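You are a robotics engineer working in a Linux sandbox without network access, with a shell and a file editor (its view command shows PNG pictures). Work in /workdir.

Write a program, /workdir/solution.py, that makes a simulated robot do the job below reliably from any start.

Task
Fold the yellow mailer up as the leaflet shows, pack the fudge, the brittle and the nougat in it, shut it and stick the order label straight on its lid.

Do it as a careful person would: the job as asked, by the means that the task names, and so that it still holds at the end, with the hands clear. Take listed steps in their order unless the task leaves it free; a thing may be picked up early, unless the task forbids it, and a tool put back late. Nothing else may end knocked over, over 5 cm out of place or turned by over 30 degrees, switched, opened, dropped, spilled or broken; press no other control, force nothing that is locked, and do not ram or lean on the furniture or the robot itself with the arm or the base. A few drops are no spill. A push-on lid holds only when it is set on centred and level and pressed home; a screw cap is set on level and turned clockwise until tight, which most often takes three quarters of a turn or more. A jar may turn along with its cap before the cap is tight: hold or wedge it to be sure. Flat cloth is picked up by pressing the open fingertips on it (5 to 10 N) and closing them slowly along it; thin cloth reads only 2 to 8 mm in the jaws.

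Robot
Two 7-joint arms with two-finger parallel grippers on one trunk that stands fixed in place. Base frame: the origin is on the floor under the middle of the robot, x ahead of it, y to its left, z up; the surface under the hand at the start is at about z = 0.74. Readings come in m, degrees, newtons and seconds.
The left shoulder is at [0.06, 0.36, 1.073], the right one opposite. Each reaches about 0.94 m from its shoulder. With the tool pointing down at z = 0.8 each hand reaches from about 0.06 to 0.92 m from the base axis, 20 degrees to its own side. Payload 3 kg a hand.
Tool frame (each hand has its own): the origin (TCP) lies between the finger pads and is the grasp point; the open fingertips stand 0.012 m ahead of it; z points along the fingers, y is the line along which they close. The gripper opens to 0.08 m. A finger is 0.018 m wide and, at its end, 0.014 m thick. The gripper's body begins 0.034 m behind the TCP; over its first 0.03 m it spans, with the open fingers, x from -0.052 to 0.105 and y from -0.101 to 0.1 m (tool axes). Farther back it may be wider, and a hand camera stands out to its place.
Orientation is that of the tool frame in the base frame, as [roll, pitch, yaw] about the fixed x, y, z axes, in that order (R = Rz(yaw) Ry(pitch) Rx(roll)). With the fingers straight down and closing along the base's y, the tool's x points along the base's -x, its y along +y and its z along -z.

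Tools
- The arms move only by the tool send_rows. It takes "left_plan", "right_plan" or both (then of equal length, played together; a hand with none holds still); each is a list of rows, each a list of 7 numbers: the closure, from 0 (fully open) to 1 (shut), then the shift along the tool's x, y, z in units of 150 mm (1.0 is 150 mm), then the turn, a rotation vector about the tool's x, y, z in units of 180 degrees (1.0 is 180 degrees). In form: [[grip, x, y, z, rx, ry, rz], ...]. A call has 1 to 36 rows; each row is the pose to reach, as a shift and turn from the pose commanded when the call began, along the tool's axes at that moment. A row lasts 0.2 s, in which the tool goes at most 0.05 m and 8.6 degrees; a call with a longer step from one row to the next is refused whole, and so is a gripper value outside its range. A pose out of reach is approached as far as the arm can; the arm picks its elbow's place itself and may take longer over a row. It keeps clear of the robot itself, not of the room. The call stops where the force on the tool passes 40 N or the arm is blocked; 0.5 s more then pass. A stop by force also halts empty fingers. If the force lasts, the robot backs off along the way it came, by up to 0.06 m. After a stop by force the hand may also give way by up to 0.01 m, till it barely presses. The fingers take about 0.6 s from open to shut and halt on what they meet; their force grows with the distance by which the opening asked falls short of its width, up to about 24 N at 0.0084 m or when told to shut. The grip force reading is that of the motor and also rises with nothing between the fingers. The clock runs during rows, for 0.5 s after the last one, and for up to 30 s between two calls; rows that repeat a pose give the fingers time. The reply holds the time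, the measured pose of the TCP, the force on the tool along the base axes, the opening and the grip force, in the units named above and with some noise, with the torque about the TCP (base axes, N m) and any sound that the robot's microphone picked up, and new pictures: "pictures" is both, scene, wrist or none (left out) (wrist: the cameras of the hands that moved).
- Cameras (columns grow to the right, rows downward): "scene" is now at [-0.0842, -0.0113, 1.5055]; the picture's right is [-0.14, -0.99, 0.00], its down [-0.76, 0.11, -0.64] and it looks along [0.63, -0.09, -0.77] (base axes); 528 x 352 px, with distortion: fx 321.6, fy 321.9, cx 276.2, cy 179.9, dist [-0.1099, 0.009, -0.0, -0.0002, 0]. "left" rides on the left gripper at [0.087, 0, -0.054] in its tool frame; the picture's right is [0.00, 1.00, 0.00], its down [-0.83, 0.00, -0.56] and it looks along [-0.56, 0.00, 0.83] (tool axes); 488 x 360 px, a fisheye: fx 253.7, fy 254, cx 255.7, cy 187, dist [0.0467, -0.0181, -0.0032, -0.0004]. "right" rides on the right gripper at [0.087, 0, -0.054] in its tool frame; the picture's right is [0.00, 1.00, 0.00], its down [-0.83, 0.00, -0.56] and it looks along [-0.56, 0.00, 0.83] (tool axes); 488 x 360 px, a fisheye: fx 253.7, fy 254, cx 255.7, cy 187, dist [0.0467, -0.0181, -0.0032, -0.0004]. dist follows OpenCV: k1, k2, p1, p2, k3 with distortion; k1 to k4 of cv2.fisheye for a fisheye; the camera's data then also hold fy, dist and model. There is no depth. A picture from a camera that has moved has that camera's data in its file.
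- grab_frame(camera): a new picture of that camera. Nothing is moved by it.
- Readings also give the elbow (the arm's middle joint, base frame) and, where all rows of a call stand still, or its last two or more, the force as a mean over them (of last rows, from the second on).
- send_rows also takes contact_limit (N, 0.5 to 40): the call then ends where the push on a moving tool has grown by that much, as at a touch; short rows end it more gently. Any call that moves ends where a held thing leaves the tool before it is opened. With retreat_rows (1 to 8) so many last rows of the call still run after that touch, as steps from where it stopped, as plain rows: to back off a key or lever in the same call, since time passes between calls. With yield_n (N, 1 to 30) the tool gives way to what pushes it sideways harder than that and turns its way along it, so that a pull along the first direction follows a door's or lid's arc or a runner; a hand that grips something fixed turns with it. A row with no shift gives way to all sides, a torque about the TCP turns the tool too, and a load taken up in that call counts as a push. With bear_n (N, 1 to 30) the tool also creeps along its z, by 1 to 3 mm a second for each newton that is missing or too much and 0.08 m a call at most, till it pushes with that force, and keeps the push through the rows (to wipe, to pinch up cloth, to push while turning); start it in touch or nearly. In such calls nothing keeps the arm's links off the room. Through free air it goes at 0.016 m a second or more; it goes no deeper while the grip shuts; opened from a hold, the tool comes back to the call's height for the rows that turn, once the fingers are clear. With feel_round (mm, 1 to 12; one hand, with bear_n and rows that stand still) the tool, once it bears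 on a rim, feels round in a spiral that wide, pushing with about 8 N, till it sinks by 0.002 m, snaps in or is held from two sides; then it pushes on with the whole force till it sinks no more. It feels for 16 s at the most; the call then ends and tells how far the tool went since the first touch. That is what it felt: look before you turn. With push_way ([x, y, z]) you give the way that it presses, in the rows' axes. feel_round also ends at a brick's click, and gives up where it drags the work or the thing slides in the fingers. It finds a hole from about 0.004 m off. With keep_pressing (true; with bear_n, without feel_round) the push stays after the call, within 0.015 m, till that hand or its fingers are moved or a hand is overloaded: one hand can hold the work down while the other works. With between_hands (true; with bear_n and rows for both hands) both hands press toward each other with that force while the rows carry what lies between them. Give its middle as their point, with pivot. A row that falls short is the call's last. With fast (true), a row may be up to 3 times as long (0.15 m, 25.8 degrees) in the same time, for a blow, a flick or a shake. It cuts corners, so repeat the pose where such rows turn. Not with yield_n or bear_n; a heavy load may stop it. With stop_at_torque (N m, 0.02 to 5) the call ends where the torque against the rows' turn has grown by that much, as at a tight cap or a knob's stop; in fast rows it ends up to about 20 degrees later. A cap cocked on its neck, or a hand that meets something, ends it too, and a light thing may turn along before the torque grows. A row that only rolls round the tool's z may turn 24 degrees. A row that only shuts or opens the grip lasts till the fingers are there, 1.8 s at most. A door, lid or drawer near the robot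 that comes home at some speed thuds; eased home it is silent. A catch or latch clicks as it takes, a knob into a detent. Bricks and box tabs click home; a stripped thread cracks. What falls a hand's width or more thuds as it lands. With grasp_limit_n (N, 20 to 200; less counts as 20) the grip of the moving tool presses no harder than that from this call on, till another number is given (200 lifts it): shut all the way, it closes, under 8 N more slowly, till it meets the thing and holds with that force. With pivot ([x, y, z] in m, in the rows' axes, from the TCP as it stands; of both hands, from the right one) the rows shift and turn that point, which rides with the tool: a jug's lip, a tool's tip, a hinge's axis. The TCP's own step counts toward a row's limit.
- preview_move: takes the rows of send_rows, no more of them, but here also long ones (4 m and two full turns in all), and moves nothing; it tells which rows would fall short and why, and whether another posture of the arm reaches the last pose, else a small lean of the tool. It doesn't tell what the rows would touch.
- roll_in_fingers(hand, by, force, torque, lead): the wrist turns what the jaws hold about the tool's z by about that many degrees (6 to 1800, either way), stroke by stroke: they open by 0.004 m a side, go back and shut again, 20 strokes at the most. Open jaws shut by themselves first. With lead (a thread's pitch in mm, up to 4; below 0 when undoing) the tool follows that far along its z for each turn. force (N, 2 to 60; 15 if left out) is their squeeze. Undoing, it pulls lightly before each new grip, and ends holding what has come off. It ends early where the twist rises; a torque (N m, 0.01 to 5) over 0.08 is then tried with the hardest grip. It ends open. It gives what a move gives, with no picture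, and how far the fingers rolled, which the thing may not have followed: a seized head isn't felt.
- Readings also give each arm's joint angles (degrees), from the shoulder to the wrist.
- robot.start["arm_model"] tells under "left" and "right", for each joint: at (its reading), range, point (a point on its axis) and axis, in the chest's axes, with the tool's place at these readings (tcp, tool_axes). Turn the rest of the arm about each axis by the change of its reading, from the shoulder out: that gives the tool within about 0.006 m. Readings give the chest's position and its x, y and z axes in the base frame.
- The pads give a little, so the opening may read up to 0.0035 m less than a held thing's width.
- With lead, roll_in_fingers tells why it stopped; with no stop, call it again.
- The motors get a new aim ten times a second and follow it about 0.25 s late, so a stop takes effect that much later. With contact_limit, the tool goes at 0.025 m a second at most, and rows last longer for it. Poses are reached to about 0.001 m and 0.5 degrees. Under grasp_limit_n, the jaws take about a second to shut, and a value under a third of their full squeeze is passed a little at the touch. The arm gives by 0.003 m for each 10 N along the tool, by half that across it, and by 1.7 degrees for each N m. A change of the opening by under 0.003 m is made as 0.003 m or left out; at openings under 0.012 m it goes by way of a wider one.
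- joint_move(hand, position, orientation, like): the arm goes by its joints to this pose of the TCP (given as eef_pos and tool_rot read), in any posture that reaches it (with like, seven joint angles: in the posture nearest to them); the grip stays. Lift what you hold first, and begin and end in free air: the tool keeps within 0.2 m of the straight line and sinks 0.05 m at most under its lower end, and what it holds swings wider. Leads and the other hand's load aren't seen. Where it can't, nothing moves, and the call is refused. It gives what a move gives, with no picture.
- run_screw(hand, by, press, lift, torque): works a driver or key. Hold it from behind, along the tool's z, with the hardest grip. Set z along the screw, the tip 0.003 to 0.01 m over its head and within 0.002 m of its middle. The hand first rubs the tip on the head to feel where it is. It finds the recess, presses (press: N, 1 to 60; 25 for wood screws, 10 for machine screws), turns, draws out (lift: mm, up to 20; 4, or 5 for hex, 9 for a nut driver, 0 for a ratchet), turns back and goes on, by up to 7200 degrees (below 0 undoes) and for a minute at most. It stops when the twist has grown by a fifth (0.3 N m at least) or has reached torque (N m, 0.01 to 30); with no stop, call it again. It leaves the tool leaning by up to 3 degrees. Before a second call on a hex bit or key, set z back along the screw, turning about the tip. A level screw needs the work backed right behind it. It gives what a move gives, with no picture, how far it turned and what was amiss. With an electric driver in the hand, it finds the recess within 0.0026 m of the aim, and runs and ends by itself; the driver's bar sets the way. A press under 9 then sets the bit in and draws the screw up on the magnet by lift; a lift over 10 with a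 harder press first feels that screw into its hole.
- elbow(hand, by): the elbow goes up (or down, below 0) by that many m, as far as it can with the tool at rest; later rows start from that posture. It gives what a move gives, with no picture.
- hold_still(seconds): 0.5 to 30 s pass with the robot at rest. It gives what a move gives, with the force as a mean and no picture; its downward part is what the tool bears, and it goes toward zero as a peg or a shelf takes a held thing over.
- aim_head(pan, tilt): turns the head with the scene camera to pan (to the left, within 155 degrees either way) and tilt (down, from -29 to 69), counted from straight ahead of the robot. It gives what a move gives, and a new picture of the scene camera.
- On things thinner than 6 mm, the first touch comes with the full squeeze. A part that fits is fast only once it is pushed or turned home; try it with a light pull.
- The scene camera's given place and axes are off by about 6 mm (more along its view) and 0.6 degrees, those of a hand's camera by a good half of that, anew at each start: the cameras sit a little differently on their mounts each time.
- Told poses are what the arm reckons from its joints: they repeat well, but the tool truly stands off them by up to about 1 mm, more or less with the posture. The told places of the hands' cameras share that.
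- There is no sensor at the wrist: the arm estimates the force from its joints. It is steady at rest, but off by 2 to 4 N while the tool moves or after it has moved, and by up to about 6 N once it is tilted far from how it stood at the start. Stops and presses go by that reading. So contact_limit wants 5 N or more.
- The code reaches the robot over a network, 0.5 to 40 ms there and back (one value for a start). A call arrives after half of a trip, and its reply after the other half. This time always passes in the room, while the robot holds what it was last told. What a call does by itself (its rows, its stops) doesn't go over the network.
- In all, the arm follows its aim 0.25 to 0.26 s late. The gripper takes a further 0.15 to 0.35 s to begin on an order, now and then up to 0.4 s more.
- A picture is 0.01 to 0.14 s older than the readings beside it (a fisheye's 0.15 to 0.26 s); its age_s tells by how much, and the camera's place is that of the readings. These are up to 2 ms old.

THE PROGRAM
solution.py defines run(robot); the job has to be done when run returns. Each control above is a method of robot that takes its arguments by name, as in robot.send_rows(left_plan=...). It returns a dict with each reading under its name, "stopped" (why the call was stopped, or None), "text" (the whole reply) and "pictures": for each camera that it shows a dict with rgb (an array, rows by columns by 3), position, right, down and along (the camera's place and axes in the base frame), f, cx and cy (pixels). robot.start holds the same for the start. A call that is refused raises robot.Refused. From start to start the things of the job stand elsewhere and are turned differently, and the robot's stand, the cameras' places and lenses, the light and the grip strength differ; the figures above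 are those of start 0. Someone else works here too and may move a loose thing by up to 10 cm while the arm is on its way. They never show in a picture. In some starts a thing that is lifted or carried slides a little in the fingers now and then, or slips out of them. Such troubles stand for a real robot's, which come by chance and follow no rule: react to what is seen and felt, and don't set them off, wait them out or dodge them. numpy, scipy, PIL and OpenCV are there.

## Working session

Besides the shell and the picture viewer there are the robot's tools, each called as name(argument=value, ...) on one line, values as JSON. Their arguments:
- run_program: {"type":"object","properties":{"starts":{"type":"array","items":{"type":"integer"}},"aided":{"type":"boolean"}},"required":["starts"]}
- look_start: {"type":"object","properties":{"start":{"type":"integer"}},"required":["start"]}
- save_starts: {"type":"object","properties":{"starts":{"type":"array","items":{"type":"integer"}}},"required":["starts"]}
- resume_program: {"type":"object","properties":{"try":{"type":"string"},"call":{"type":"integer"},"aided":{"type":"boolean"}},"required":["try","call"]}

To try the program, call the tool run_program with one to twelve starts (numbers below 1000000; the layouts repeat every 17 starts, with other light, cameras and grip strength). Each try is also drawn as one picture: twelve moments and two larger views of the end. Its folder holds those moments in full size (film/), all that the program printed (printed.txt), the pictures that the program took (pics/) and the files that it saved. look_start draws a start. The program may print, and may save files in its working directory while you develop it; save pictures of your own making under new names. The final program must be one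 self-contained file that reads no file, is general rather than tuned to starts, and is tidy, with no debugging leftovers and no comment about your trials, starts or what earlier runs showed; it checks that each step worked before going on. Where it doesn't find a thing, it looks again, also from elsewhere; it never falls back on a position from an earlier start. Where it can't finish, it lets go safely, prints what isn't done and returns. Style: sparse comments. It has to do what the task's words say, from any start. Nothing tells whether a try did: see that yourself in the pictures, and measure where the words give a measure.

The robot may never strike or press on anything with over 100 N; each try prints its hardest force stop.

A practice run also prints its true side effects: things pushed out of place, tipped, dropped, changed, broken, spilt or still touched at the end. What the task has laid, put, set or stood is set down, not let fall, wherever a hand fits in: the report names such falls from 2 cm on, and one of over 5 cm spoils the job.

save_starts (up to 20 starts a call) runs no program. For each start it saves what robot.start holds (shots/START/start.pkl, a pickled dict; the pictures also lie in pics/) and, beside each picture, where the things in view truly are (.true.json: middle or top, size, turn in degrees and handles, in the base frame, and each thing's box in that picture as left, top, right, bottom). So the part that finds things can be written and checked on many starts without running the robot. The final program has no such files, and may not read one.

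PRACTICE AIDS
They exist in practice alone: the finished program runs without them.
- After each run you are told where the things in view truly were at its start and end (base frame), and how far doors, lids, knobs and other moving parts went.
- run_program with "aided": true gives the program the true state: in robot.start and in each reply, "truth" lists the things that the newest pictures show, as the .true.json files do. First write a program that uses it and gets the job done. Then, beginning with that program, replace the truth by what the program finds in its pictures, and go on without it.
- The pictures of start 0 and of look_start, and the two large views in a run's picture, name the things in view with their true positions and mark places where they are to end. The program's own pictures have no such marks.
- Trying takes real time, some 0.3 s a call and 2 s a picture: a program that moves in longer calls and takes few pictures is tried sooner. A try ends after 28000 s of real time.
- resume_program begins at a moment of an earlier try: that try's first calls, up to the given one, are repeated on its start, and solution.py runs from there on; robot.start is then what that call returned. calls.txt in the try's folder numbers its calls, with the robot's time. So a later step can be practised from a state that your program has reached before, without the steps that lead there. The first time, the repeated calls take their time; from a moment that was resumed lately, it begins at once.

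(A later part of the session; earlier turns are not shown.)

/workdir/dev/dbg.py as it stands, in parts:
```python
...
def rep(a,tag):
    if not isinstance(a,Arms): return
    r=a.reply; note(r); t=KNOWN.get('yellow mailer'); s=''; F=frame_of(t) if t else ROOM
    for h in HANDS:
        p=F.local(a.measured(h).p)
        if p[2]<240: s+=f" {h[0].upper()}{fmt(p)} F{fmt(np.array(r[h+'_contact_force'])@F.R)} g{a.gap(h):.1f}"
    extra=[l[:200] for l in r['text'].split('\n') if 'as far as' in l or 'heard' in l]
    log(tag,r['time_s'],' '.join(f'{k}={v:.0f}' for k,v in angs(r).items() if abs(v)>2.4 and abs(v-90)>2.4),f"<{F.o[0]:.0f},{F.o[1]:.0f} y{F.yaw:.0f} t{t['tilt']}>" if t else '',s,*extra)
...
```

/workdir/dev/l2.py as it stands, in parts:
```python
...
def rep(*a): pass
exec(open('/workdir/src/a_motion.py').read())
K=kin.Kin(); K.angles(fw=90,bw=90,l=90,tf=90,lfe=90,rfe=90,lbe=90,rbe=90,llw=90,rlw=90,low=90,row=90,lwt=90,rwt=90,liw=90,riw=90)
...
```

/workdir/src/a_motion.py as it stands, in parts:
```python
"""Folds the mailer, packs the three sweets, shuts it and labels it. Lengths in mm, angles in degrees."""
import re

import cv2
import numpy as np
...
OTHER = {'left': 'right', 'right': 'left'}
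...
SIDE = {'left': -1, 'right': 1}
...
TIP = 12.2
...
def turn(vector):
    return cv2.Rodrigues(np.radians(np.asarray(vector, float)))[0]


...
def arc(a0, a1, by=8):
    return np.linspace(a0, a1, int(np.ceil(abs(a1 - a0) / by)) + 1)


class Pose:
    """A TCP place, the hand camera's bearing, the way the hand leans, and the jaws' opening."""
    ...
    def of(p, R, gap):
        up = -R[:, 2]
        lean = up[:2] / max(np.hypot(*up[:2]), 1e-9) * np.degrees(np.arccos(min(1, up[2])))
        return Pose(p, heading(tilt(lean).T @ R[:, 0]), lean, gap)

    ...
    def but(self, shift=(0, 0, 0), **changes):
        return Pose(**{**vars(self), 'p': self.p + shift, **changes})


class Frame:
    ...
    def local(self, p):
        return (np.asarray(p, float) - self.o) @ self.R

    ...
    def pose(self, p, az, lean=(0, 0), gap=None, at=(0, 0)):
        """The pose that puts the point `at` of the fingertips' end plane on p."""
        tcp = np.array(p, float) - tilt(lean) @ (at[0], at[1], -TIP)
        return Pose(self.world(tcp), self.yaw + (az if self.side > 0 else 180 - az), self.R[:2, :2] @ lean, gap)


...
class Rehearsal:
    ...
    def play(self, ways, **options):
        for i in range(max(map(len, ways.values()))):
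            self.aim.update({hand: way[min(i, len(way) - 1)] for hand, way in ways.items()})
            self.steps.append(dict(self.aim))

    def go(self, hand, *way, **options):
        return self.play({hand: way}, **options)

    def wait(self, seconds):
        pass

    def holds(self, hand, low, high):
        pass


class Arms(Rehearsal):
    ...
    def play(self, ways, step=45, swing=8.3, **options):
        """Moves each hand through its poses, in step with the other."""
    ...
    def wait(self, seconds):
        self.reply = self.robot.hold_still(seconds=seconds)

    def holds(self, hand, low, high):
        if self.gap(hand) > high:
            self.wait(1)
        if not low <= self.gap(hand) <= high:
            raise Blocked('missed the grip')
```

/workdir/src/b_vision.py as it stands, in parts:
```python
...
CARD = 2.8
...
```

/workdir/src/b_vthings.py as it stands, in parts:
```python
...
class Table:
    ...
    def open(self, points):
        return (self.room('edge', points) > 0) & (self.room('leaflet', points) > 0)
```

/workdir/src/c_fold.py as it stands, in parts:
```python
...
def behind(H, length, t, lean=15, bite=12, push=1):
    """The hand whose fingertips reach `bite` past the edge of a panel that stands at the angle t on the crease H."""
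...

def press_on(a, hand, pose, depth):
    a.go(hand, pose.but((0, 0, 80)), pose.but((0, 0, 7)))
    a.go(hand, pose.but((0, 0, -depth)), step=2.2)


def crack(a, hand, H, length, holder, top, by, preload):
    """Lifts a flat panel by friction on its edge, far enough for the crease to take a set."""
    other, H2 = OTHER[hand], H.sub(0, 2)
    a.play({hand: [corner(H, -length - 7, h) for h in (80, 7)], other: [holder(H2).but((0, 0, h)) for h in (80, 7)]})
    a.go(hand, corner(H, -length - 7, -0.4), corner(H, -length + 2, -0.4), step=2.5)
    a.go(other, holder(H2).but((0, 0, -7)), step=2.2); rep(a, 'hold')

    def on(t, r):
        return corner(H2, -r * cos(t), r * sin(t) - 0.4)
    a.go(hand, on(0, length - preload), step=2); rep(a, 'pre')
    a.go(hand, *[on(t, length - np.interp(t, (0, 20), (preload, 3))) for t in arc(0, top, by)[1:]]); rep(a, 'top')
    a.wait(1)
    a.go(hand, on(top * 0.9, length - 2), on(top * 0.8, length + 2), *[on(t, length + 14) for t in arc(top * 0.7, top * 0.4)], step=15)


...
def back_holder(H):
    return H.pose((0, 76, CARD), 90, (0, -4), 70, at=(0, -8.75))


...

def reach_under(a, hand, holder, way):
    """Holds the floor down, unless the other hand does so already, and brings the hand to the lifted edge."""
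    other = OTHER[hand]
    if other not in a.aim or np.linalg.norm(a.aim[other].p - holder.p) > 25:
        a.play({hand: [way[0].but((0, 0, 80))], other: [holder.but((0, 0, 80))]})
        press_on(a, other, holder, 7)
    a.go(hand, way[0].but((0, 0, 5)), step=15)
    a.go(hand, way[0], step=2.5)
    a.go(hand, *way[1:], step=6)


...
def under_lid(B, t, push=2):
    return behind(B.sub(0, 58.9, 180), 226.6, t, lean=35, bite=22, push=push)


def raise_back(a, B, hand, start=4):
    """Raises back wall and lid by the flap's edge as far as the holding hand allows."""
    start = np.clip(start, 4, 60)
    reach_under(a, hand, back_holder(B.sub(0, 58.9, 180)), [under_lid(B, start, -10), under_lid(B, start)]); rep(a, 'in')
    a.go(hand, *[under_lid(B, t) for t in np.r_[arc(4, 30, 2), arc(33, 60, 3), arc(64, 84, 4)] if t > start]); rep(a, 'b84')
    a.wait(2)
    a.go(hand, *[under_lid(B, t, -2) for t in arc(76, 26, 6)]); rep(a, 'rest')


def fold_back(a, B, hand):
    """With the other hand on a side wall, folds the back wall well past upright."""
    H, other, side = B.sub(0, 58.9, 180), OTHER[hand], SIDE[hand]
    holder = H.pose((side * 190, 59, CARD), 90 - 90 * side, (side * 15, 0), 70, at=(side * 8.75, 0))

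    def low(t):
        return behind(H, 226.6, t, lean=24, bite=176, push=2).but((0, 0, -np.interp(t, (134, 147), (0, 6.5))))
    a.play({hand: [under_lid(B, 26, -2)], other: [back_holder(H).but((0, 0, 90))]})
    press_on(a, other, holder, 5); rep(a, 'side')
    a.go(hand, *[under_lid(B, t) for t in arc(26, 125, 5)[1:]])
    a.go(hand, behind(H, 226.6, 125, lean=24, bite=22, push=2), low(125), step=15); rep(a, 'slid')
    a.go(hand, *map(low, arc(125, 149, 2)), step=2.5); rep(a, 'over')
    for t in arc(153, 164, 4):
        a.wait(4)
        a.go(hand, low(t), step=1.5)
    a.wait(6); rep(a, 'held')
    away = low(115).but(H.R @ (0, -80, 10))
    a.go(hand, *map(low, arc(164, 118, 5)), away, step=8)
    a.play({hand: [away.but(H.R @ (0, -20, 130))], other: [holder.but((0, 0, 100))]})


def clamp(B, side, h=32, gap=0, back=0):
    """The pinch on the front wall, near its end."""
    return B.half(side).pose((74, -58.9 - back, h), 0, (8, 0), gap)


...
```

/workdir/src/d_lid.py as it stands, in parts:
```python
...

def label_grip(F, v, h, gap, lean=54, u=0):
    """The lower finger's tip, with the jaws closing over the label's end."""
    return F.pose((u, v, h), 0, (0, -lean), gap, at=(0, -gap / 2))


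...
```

```bash
cd /workdir; grep -n "SIDE *=" dev/f*.py dev/x[1-5].py dev/g1.py runs/045_start9/solution.py | cut -c1-200; sed -n '/^def run/,$p' runs/045_start9/solution.py | cut -c1-260; cut -c1-170 runs/045_start9/log.txt | head -50
```

```text
dev/x4.py:3:    HOLD = 4; SIDE = -1; VAR = (35, 2)
runs/045_start9/solution.py:359:    HOLD = 4; SIDE = -1; VAR = (35, 2)
def run(robot):
    a = Arms(robot); body(a, true_box(a.reply))
def run(robot):
    global HOLD, SIDE, VAR, TOP; TOP = 164
    HOLD = 4; SIDE = -1; VAR = (35, 2)
    a = Arms(robot); B = true_box(a.reply)
    front(a, B, 'left')
    back(a, true_box(a.reply), 'right')
    body(a, true_box(a.reply))
touch 5.8  [629,-4,742 y-172.0 t0]  L[-25.4,-130.9,11.8] F[0.3,-2.1,2.6] g0.0/21 R[-25.0,31.8,24.0] F[-0.9,-0.8,-1.2] g71.0/0  
hold 7.7  [629,-4,741 y-172.0 t0]  L[-25.3,-131.0,11.8] F[-1.6,-1.2,1.8] g0.0/21 R[-25.8,31.8,17.0] F[7.1,1.4,14.6] g71.0/0  
pre 8.6  [629,-4,741 y-172.0 t0]  L[-25.5,-130.3,11.7] F[-0.0,-5.8,1.6] g0.0/20 R[-26.5,32.1,17.2] F[3.6,0.8,12.8] g71.0/0  
c22! 10.9 fw=10 bw=2.9 low=0.5 row=0.5 [629,-5,744 y-171.0 t3]  L[-27.4,-128.1,30.7] F[-2.0,-7.2,-1.2] g0.0/21 R[-26.1,32.1,18.2] F[5.2,2.1,15.1] g71.0/0  
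c45! 13.2 fw=37 bw=1.0 low=0.9 row=0.9 [630,-6,743 y-171.0 t1]  L[-27.1,-117.6,50.0] F[-4.9,-6.8,0.7] g0.0/20 R[-25.8,32.1,17.4] F[3.1,5.1,13.5] g71.0/0  
let go! 16.2 fw=15 low=0.9 row=0.9 [630,-6,741 y-171.0 t0]  L[-26.4,-143.2,34.5] F[-1.8,-0.0,1.5] g0.0/20 R[-25.8,32.1,17.0] F[2.9,4.8,13.4] g71.0/0  
in! 18.1 fw=15 low=0.9 row=0.9 [630,-6,741 y-171.0 t0]  L[-26.9,-126.4,15.6] F[-3.4,-0.7,0.0] g39.9/0 R[-25.8,32.1,17.0] F[2.3,4.2,12.7] g71.0/0  
f55! 20.2 fw=50 low=0.9 row=0.9 [631,-6,742 y-172.0 t0]  L[-24.2,-107.5,45.8] F[0.6,-6.1,0.3] g39.9/0 R[-25.5,31.7,17.0] F[1.6,4.3,12.0] g71.0/0  
f90! 22.2 fw=85 low=0.9 row=0.9 [631,-6,741 y-172.0 t0]  L[-24.6,-76.7,57.9] F[-3.4,-4.3,0.4] g39.9/0 R[-25.5,31.7,17.0] F[2.1,5.0,13.1] g71.0/0  
f135! 24.5 fw=130 [631,-6,741 y-172.0 t0]  L[-25.1,-44.3,45.0] F[-4.2,-2.6,5.1] g39.9/0 R[-25.5,31.7,17.0] F[2.0,4.8,12.9] g71.0/0  
over 28.8 fw=148 lfe=-30 rfe=-30 [631,-6,741 y-172.0 t0]  L[-24.3,-36.2,32.8] F[1.9,-2.6,19.7] g39.9/0 R[-25.5,31.7,17.0] F[0.7,4.4,11.9] g71.0/0  
held 37.3 fw=153 lfe=-51 rfe=-51 [631,-6,741 y-172.0 t0]  L[-24.5,-34.5,29.7] F[-1.0,2.0,12.6] g39.9/0 R[-25.7,31.6,17.0] F[1.1,4.5,12.4] g71.0/0  
off! 40.2 fw=90 lfe=-26 rfe=-26 [631,-6,741 y-172.0 t0]  L[-23.1,-116.7,97.4] F[-2.5,-1.0,-1.3] g39.9/0 R[-25.7,31.6,17.0] F[2.0,5.1,12.7] g71.0/0  
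free 41.3 fw=90 lfe=-26 rfe=-26 [630,-6,741 y-172.0 t0]  L[-24.5,-116.5,96.8] F[-2.2,-0.9,-0.6] g39.9/0 R[-24.4,29.9,119.3] F[-0.9,0.6,0.2] g71.0/0  
touch 45.6 fw=90 lfe=-26 rfe=-26 [630,-5,742 y-172.0 t0]  L[0.6,-26.1,22.3] F[-1.7,-1.0,1.8] g69.9/0 R[0.6,297.8,12.3] F[-0.3,1.3,-0.9] g0.0/21  
hold 47.6 fw=90 lfe=-26 rfe=-26 [630,-5,741 y-172.0 t0]  L[-0.4,-25.6,15.0] F[2.4,-5.6,15.9] g70.1/0 R[0.8,298.1,12.6] F[-0.6,1.9,-1.1] g0.0/22  
pre 48.3 fw=90 lfe=-26 rfe=-26 [630,-5,741 y-172.0 t0]  L[-0.4,-25.6,15.0] F[2.2,-5.4,15.8] g70.1/1 R[0.7,297.7,12.5] F[0.7,5.5,1.1] g0.0/22  
c18! 51.6 fw=90 tf=3.1 bw=10 l=10 lfe=-26 rfe=-26 [630,-5,741 y-172.0 t0]  L[-0.5,-25.6,15.0] F[2.0,-5.6,16.0] g70.1/0 R[0.5,285.8,81.7] F[0.9,5.3,1.6] g0.0/21  
c36! 55.2 fw=90 bw=0.9 lfe=-26 rfe=-26 tf=0.6 l=3.1 [631,-5,741 y-172.0 t0]  L[0.4,-25.9,15.3] F[-1.9,-0.7,1.7] g69.9/0 R[1.3,251.7,143.0] F[0.0,0.9,0.5] g0.0/21 stopped 
let go! 58.8 fw=90 tf=0.6 bw=1.0 lfe=-26 rfe=-26 l=3.1 [631,-5,741 y-172.0 t0]  L[0.5,-25.7,15.3] F[-1.6,-0.7,1.6] g69.9/0 R[0.9,303.8,72.0] F[0.5,-0.3,1.4] g0.0/21  
in! 61.3 tf=0.6 fw=90 bw=1.0 l=3.1 rfe=-26 lfe=-26 [631,-2,741 y-172.0 t0]  L[0.8,-22.8,15.3] F[-2.0,-0.0,0.5] g69.9/0 R[1.9,294.8,15.6] F[-0.9,1.7,0.3] g39.9/0  
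b30! 64.4 tf=2.5 fw=90 bw=13 l=16 rfe=-26 lfe=-26 [629,11,742 y-172.0 t1]  L[0.5,-9.9,15.9] F[-1.7,-1.7,2.6] g69.9/0 R[1.3,271.9,100.4] F[-0.0,1.4,-0.3] g39.9/0  
b45! 66.0 tf=4.4 fw=90 bw=23 l=22 rfe=-26 lfe=-26 [629,10,743 y-172.0 t1]  L[0.4,-10.8,16.5] F[-1.5,-2.1,3.8] g69.9/0 R[1.4,235.0,148.0] F[-0.3,0.5,-0.8] g39.9/0  
b60! 67.5 tf=4.4 fw=90 bw=38 l=22 rfe=-26 lfe=-26 [630,10,743 y-172.0 t2]  L[1.3,-10.9,17.0] F[-0.9,-2.8,5.2] g69.9/0 R[2.7,189.5,183.4] F[-0.5,2.1,0.0] g39.9/0  
b84! 69.2 tf=4.2 fw=90 bw=63 l=22 rfe=-26 lfe=-26 [630,10,742 y-172.0 t1]  L[1.3,-10.8,16.0] F[-2.0,-1.9,3.7] g69.9/0  
rest! 74.2 fw=90 tf=1.4 bw=28 l=8 rfe=-26 lfe=-26 [629,11,741 y-172.0 t0]  L[0.5,-10.0,15.3] F[-1.4,-1.8,4.1] g70.1/0 R[1.6,281.5,86.8] F[-0.3,-0.5,-0.6] g39.9/0  
side! 79.8 tf=1.4 rfe=-26 l=8 bw=28 [630,10,742 y-172.0 t0]  L[187.2,14.3,16.5] F[-0.1,-1.4,12.0] g69.7/0 R[2.6,280.7,86.6] F[1.0,-0.6,-0.2] g39.9/0  
b125! 84.4 tf=1.4 l=17 rfe=-26 fw=90 [630,10,742 y-172.0 t0]  bw~118 L[187.2,14.3,16.4] F[-0.0,-3.8,12.7] g69.7/0 R[2.3,-29.0,176.9] F[0.3,-0.5,0.0] g39.9/0  
slid! 87.4 bw=105 l=9 rfe=-26 fw=90 [630,11,742 y-172.0 t0]  L[187.2,15.4,16.4] F[-0.2,-4.3,14.5] g69.7/0 R[2.6,62.1,51.1] F[0.4,3.1,2.2] g39.9/0  
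over! 91.7 bw=136 rbe=-1.4 l=9 fw=90 rfe=-26 lbe=-1.4 [630,12,741 y-171.0 t0]  L[187.4,13.0,16.5] F[-0.6,-0.7,11.9] g69.9/0 R[3.1,48.7,33.7] F[-1.4,3.6,10.3] g40.3/1  
over153 97.3 bw=140 rbe=-7 l=9 fw=90 rfe=-26 lbe=-7 [630,12,741 y-171.0 t0]  L[187.4,13.0,16.5] F[-0.8,-0.6,11.6] g69.9/0 R[3.0,47.0,31.8] F[2.2,4.3,14.7] g40.3/1  
over156 102.9 bw=143 rbe=-14 l=9 fw=90 rfe=-26 lbe=-14 [630,12,741 y-171.0 t0]  L[187.4,13.0,16.5] F[-0.9,-0.8,11.8] g69.9/0 R[2.7,45.9,30.4] F[2.7,4.7,16.3] g40.3/1  
over160 108.5 bw=146 rbe=-21 l=9 fw=90 rfe=-26 lbe=-21 [630,12,741 y-171.0 t0]  L[187.4,13.0,16.5] F[-1.4,-0.3,11.3] g69.9/0 R[2.8,44.8,29.0] F[4.9,6.1,20.5] g40.3/1  
over164 114.1 bw=149 rbe=-29 l=7 fw=90 rfe=-26 lbe=-29 [630,12,741 y-171.0 t0]  L[187.4,13.0,16.5] F[-1.5,-0.4,11.2] g69.9/0 R[2.7,43.8,27.9] F[6.4,5.6,22.4] g40.3/1  
held 122.6 bw=151 rbe=-40 l=2.8 fw=90 rfe=-26 lbe=-40 [630,12,741 y-171.0 t0]  L[187.4,13.0,16.5] F[-1.4,-0.6,11.6] g69.9/0 R[2.6,43.0,26.9] F[4.5,3.9,19.5] g40.3/0  
off! 127.5 rbe=-20 bw=91 rfe=-26 l=8 lbe=-20 [630,12,742 y-171.0 t0]  L[187.3,13.1,16.5] F[-0.7,-1.2,11.9] g69.9/0 R[5.5,148.8,65.8] F[0.4,0.8,0.2] g39.9/0  
end! 128.6 rbe=-20 tf=1.0 rfe=-26 l=8 bw=91 [629,12,742 y-171.0 t0]  L[185.7,12.2,115.6] F[-1.4,0.5,0.5] g69.9/0 R[4.6,169.8,195.0] F[-1.8,-0.7,-1.1] g39.9/0  
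pinched! 140.9 lfe=-26 fw=90 lbe=-20 bw=87 l=9 rfe=-26 [629,11,742 y-171.0 t0]  L[-76.3,-59.2,45.0] F[-1.6,-0.6,1.0] g2.9/28  
carried! 145.6 lfe=-26 fw=90 lbe=-20 bw=86 l=8 rfe=-26 [620,-1,742 y-90.0 t0]  L[-77.1,-58.6,45.2] F[-0.5,1.8,0.9] g2.9/27  
pressed 146.5 lfe=-26 fw=90 lbe=-20 bw=86 l=8 rfe=-26 [621,-1,742 y-90.0 t0]  L[-76.9,-59.1,45.0] F[-0.5,0.4,7.1] g2.9/28  
be! 149.8 rbe=-20 lfe=-26 fw=90 rlw=-1.3 bw=85 [622,-1,741 y-90.0 t0]  L[-76.6,-59.5,44.6] F[-1.7,1.7,7.1] g2.9/28 R[122.1,56.2,32.4] F[-0.5,-0.1,-1.0] g77.9/0  
be0! 152.4 lfe=-26 rbe=1.7 fw=90 rlw=-1.3 rfe=-26 [621,-1,742 y-90.0 t0]  bw~93 L[-76.5,-58.6,44.6] F[-1.6,1.9,7.1] g2.9/28 R[153.6,23.5,37.6] F[1.0,1.1,0.0] g78.1/0  
be45! 154.5 rbe=47 lfe=-26 rfe=-26 fw=92 rlw=-1.3 [621,-1,743 y-90.0 t2]  bw~98 L[-76.5,-58.7,44.6] F[-1.1,1.6,6.0] g2.9/28 R[121.4,-4.0,47.0] F[1.2,2.5,-1.5] g63.6/0  
be90! 157.1 rbe=94 lfe=-26 fw=90 rfe=-26 low=0.5 rlw=-1.3 bw=82 [622,-1,742 y-90.0 t0]  L[-76.6,-59.7,44.6] F[-1.1,0.9,6.4] g2.9/28 R[80.0,6.1,53.9] F[0.5,0.8,-0.6] g44.7
be135! 160.7 rbe=128 lfe=-26 bw=78 fw=90 low=0.5 rlw=-1.3 l=8 rfe=-26 [622,-1,742 y-90.0 t0]  L[-76.5,-59.7,44.5] F[-1.1,1.1,6.1] g2.9/28 R[57.7,19.2,52.8] F[0.7,-0.3,0.4
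be off! 166.9 lfe=-26 fw=90 rbe=72 rlw=-1.3 low=0.5 rfe=-26 [621,-1,742 y-90.0 t0]  bw~82 L[-76.5,-58.7,44.5] F[-1.8,0.5,6.5] g2.9/28 R[105.4,-10.9,101.3] F[-0.5,2.5,0.4]
fe! 169.8 lfe=-26 rfe=-26 fw=90 low=0.5 lbe=-20 bw=78 [621,-1,741 y-90.0 t0]  L[-76.4,-58.9,44.5] F[-1.3,0.4,7.8] g2.9/28 R[103.1,-135.9,49.1] F[-0.9,0.1,1.1] g76.2/0  
fe90! 173.1 lfe=-26 rfe=90 fw=90 low=0.5 rbe=72 [623,0,742 y-89.0 t0]  L[-76.6,-59.2,44.5] F[-0.3,1.8,6.4] g2.9/28 R[104.4,-78.3,49.5] F[2.1,-1.1,-0.6] g76.0/0  
fe145! 174.8 rfe=147 lfe=-26 fw=90 low=0.5 rbe=72 lbe=-20 [622,-1,742 y-90.0 t0]  L[-76.8,-59.8,44.4] F[-1.5,0.7,6.8] g2.9/28 R[76.5,-78.6,49.0] F[2.7,1.0,-0.6] g76.2/0  
fe off! 180.6 lfe=-26 fw=90 low=0.5 rfe=83 lbe=-20 bw=78 [622,-1,742 y-90.0 t0]  L[-76.6,-59.7,44.4] F[-0.9,1.2,6.2] g2.9/28 R[119.4,-85.9,109.9] F[0.1,0.7,0.2] g76.2/0  
```

```bash
cd /workdir; python - <<'E'
def sub(path, *pairs):
    s=open(path).read()
    for a,b in pairs:
        assert s.count(a)==1,(path,a,s.count(a)); s=s.replace(a,b)
    open(path,'w').write(s)
def cut(path,start,new,end=None):
    s=open(path).read(); i=s.index(start); j=s.index(end,i) if end else len(s); open(path,'w').write(s[:i]+new+s[j:])
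open('/workdir/dev/ed.py','w').write('''def sub(path, *pairs):
    path='/workdir/'+path; s=open(path).read()
    for a,b in pairs:
        assert s.count(a)==1,(path,a,s.count(a)); s=s.replace(a,b)
    open(path,'w').write(s)
def cut(path,start,new,end=None):
    path='/workdir/'+path; s=open(path).read(); i=s.index(start); j=s.index(end,i+1) if end else len(s); open(path,'w').write(s[:i]+new+s[j:])
''')
sub('src/a_motion.py',('import re\n','import re\nfrom contextlib import suppress\n'))
sub('src/c_fold.py',
('''    a.go(hand, *[on(t, length - np.interp(t, (0, 20), (preload, 3))) for t in arc(0, top, by)[1:]]); rep(a, 'top')
''','''    with suppress(Blocked):
        a.go(hand, *[on(t, length - np.interp(t, (0, 20), (preload, 3))) for t in arc(0, top, by)[1:]]); rep(a, 'top')
'''),
('''        a.play({hand: [way[0].but((0, 0, 80))], other: [holder.but((0, 0, 80))]})
        press_on(a, other, holder, 7)
''','''        a.play({hand: [way[0].but((0, 0, 80))], other: [holder.but((0, 0, h)) for h in (80, 7)]})
    a.go(other, holder.but((0, 0, -depth)), step=2.2); rep(a, 'hold')
'''),
('def reach_under(a, hand, holder, way):','def reach_under(a, hand, holder, way, depth=7):'),
('''def press_on(a, hand, pose, depth):
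    a.go(hand, pose.but((0, 0, 80)), pose.but((0, 0, 7)))
    a.go(hand, pose.but((0, 0, -depth)), step=2.2)


''',''))
cut('src/c_fold.py','def raise_back','''def raise_back(a, B, hand, start=4):
    """Raises back wall and lid by the flap's edge as far as the holding hand allows."""
    start, holder = np.clip(start, 4, 60), back_holder(B.sub(0, 58.9, 180))
    reach_under(a, hand, holder, [under_lid(B, start, -10), under_lid(B, start)]); rep(a, 'in')
    a.go(hand, *[under_lid(B, t) for t in np.r_[arc(4, 30, 2), arc(33, 60, 3), arc(64, 84, 4)] if t > start]); rep(a, 'b84')
    a.wait(2)
    a.go(hand, *[under_lid(B, t, -2) for t in arc(76, 26, 6)], under_lid(B, 22, -40)); rep(a, 'rest')
    a.go(OTHER[hand], holder.but((0, 0, 90)))


def fold_back(a, B, hand, side, start=26, top=154):
    """With the other hand on a side strip, folds the back wall well past upright."""
    H, start = B.sub(0, 58.9, 180), np.clip(start, 10, 100)
    holder = H.pose((side * 190, 59, CARD), 90 - 90 * side, (side * 15, 0), 70, at=(side * 8.75, 0))

    def low(t):
        return behind(H, 59.5, t, lean=24, bite=15).but((0, 0, -np.interp(t, (134, 153), (0, 7))))
    reach_under(a, hand, holder, [under_lid(B, start - 8, -30).but(H.R @ (0, -30, 0)), under_lid(B, start)], 5); rep(a, 'in')
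    a.go(hand, *[under_lid(B, t) for t in arc(start, 125, 5)[1:]]); rep(a, 'b125')
    a.go(hand, behind(H, 226.6, 125, lean=24, bite=22, push=2), low(125), step=15); rep(a, 'slid')
    a.go(hand, *map(low, arc(125, 146, 2)), step=2.5); rep(a, 'over')
    for t in arc(150, top, 4):
        a.wait(3)
        a.go(hand, low(t), step=1.5); rep(a, 'more')
    a.wait(8); rep(a, 'held')
    away = low(115).but(H.R @ (0, -80, 10))
    a.go(hand, *map(low, arc(top, 118, 5)), away, step=8)
    a.play({hand: [away.but(H.R @ (0, -20, 130))], OTHER[hand]: [holder.but((0, 0, 100))]})


''','def clamp')
cut('src/d_lid.py','def label_grip','''def label_grip(F, v, h, gap):
    """The lower finger's tip at the label's end. The hand comes from the side, but bends the label only lengthwise."""
    straight = F.pose((14, v, h), 180, (0, -38), gap, at=(0, -gap / 2))
    return Pose.of(straight.p, straight.R @ turn((0, 52, 0)), gap)


def peel(a, F, hand):
    a.go(hand, label_grip(F, -79, 150, 32), label_grip(F, -69, 66, 32))
    a.go(hand, label_grip(F, -39, 66, 32), step=8); rep(a, 'at label')
    a.go(hand, *[label_grip(F, -28 - 0.34 * gap, 83.5 - 0.55 * gap, gap) for gap in (24, 16, 8, 0, 0, 0)]); rep(a, 'pinched')
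    a.go(hand, label_grip(F, -24, 92, 0), label_grip(F, -4, 124, 0), step=4)
    a.go(hand, label_grip(F, -4, 165, 0), step=6); rep(a, 'peeled')
    a.holds(hand, 0.15, 2)


def lay_label(a, L, hand):
    """Sets the label's free end on the lid, lays it down and draws the lower finger out from under it."""
    a.go(hand, label_grip(L, 2, 165, 0), label_grip(L, 2, 126, 0)); rep(a, 'over')
    a.go(hand, *[label_grip(L, v, h, 0) for v, h in ((2, 115), (-8.5, 103), (-15.5, 92), (-19.5, 82))], step=2.5); rep(a, 'laid')
    a.wait(2)
    a.go(hand, *[label_grip(L, -19.5, 82, gap) for gap in (4, 8, 12, 16, 20, 20, 20)]); rep(a, 'open')
    a.go(hand, label_grip(L, -55, 82, 20), step=2.5); rep(a, 'drawn')
    a.go(hand, label_grip(L, -70, 140, 20))


def smooth_label(a, L, hand):
    a.go(hand, L.pose((0, 26, 120), -90, gap=0))
    for u, v in ((0, 28), (14, 28), (-14, 28), (-14, 9), (14, 9), (14, -9), (-14, -9), (-14, -28), (14, -28)):
        a.go(hand, L.pose((u, v, 66), -90, gap=0), step=12)
        a.go(hand, *[L.pose((u, v, h), -90, gap=0) for h in (57, 57, 57, 66)], step=3)
    a.go(hand, L.pose((0, 0, 120), -90, gap=0))


def sweet_grip(F, az, h, gap):
    return Pose(F.o + (0, 0, TIP + h), az, gap=gap)


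def lower(a, hand, pose, slack):
    """Goes down to the pose, or until something bears the hand no more than `slack` above it."""
    try:
        a.go(hand, pose, step=5, contact_limit=9)
    except Blocked:
        if a.aim[hand].p[2] > pose.p[2] + slack:
            raise


def open_and_rise(a, hand, gap, shift=(0, 0, 0)):
    opened = a.aim[hand].but(shift, gap=gap)
    a.go(hand, *[opened] * 4, opened.but((0, 0, 85)))


def pick(a, F, hand, az, width):
    gap = min(width + 26, 80)
    a.go(hand, sweet_grip(F, az, 26, gap))
    lower(a, hand, sweet_grip(F, az, 7, gap), 3)
    a.go(hand, *[sweet_grip(F, az, 7, width - 10)] * 4); rep(a, 'gripped')
    a.holds(hand, width - 6, width + 3)
    a.go(hand, sweet_grip(F, az, 30, width - 10), step=12)


def set_down(a, F, hand, az, width):
    a.go(hand, sweet_grip(F, az, 30, width - 10), step=35)
    a.holds(hand, width - 6, width + 3)
    lower(a, hand, sweet_grip(F, az, 7.5, width - 10), 10); rep(a, 'down')
    open_and_rise(a, hand, min(width + 18, 80))


def put_in(a, B, hand, u):
    """Takes a sweet low to the mailer, over its wall and down: beside a wall, or with u = 0 between the other two."""
    side, lean = SIDE[hand], -6 * np.sign(u)
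    u0, v0, _ = B.local(a.aim[hand].p) if hand in a.aim else (0, 0, 0)
    out = side * max(side * u0, 255)
    if v0 > 60:
        a.go(hand, a.aim[hand].but(B.R @ (out - u0, 0, 0)), step=35)
    a.go(hand, B.pose((side * 240, -8, 30), -90, gap=30), B.pose((side * 160, -8, 45), -90, gap=30), step=35)
    a.holds(hand, 34, 43)
    a.go(hand, *[B.pose((x, -4, h), -90, (lean, 0), 30) for x, h in ((side * 140, 80), (u, 80), (u, 40))], step=25)
    a.holds(hand, 34, 43)
    lower(a, hand, B.pose((u, -4, 21.5 if u == 0 else 13), -90, (lean, 0), 30), 10); rep(a, 'in')
    open_and_rise(a, hand, 47, B.R @ (lean / 2, 0, 0))
''')
E
grep -n "def pack" -B22 -A22 dev/h1.py | cut -c1-220 | head -90
```

```text
62-    a.go(hand, tent(-14, 108, 24, 40), step=6); rep(a, 'p110!')
63-    a.go(hand, tent(-8, 106, 26, 25), tent(-5, 105, 27, 12), *[span(-2, 110, 104)] * 3, step=6); rep(a, 'tent!')
64-    a.go(hand, span(-1, 111, 96), span(0, 112, 88), step=6); rep(a, 'span!')
65-    drop_side(a, B, -side); rep(a, 'free')
66-    for l0, l1 in ((0, 40), (40, 58), (58, 64), (64, 70)):
67-        a.go(hand, *[span(l, 112, 88) for l in arc(l0, l1, 3)[1:]]); rep(a, 'l%d!' % l1)
68-    def at(l, lean, gap):
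69-        return S.pose((20, *on_lid(l, 88, -1.4)), 0, (0, -lean), gap, at=(0, gap / 2))
70-    a.go(hand, at(70, 20, 46), at(71, 10, 56), at(72, 5, 70), at(72, 5, 70)); rep(a, 'open!')
71-    a.go(hand, *[at(l, 5, 70) for l in arc(72, 88, 3)]); rep(a, 'l88!')
72-    a.go(hand, at(90, 5, 70).but((0, 0, -6)), step=1.5); rep(a, 'home!')
73-    a.wait(3)
74-    a.go(hand, at(90, 5, 70).but((0, 0, 8)), step=3); a.go(hand, at(90, 5, 70).but((0, 0, 80))); rep(a, 'up')
75-    a.wait(20); rep(a, 'shut!')
76-
77-def lean_lid(a, B, side):
78-    hand, at = HAND[side], lambda l, f, gap=0, r=30: flap_grip(B, side, l, f, gap, r)
79-    take_flap(a, B, side)
80-    a.go(hand, *[at(-34 * t, 8 * t) for t in np.linspace(0, 1, 8)]); rep(a, 'leaned!')
81-    a.wait(2)
82-    a.go(hand, at(-12, 0), *[at(-12, 0, 50)] * 3, at(-12, 0, 50, 75), at(-12, 0, 50, 75).but(B.half(side).R @ (160, -60, 0))); rep(a, 'lid back')
83-
84:def pack(a, B):
85-    hand = 'left'
86-    for name, u in (('fudge', 46), ('brittle', 0), ('nougat', -46)):
87-        t = KNOWN[name]; p = np.array(t['centre'][:2]) * 1000; az = 150 + wrap(t['yaw'] - 150, 180)
88-        at = lambda h, gap: Pose((*p, 740 + TIP + h), az, gap=gap)
89-        a.go(hand, a.aim[hand].but(p=(*a.aim[hand].p[:2], 900)), at(140, 62), at(30, 62)); a.go(hand, at(7, 62), step=8)
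90-        a.go(hand, *[at(7, 30)] * 4); rep(a, name)
91-        put = lambda h, gap=30: B.pose((u, 0, h), -90, (0, 0), gap)
92-        a.go(hand, at(100, 30), put(100), put(40)); a.go(hand, put(19), step=6); rep(a, 'in')
93-        a.go(hand, *[put(19, 47)] * 3, put(100, 47)); rep(a, 'packed')
94-        log(name, np.round(B.local(np.array(KNOWN[name]['centre']) * 1000), 1), KNOWN[name]['yaw'])
95-    a.go(hand, B.pose((-200, -40, 150), -90))
```

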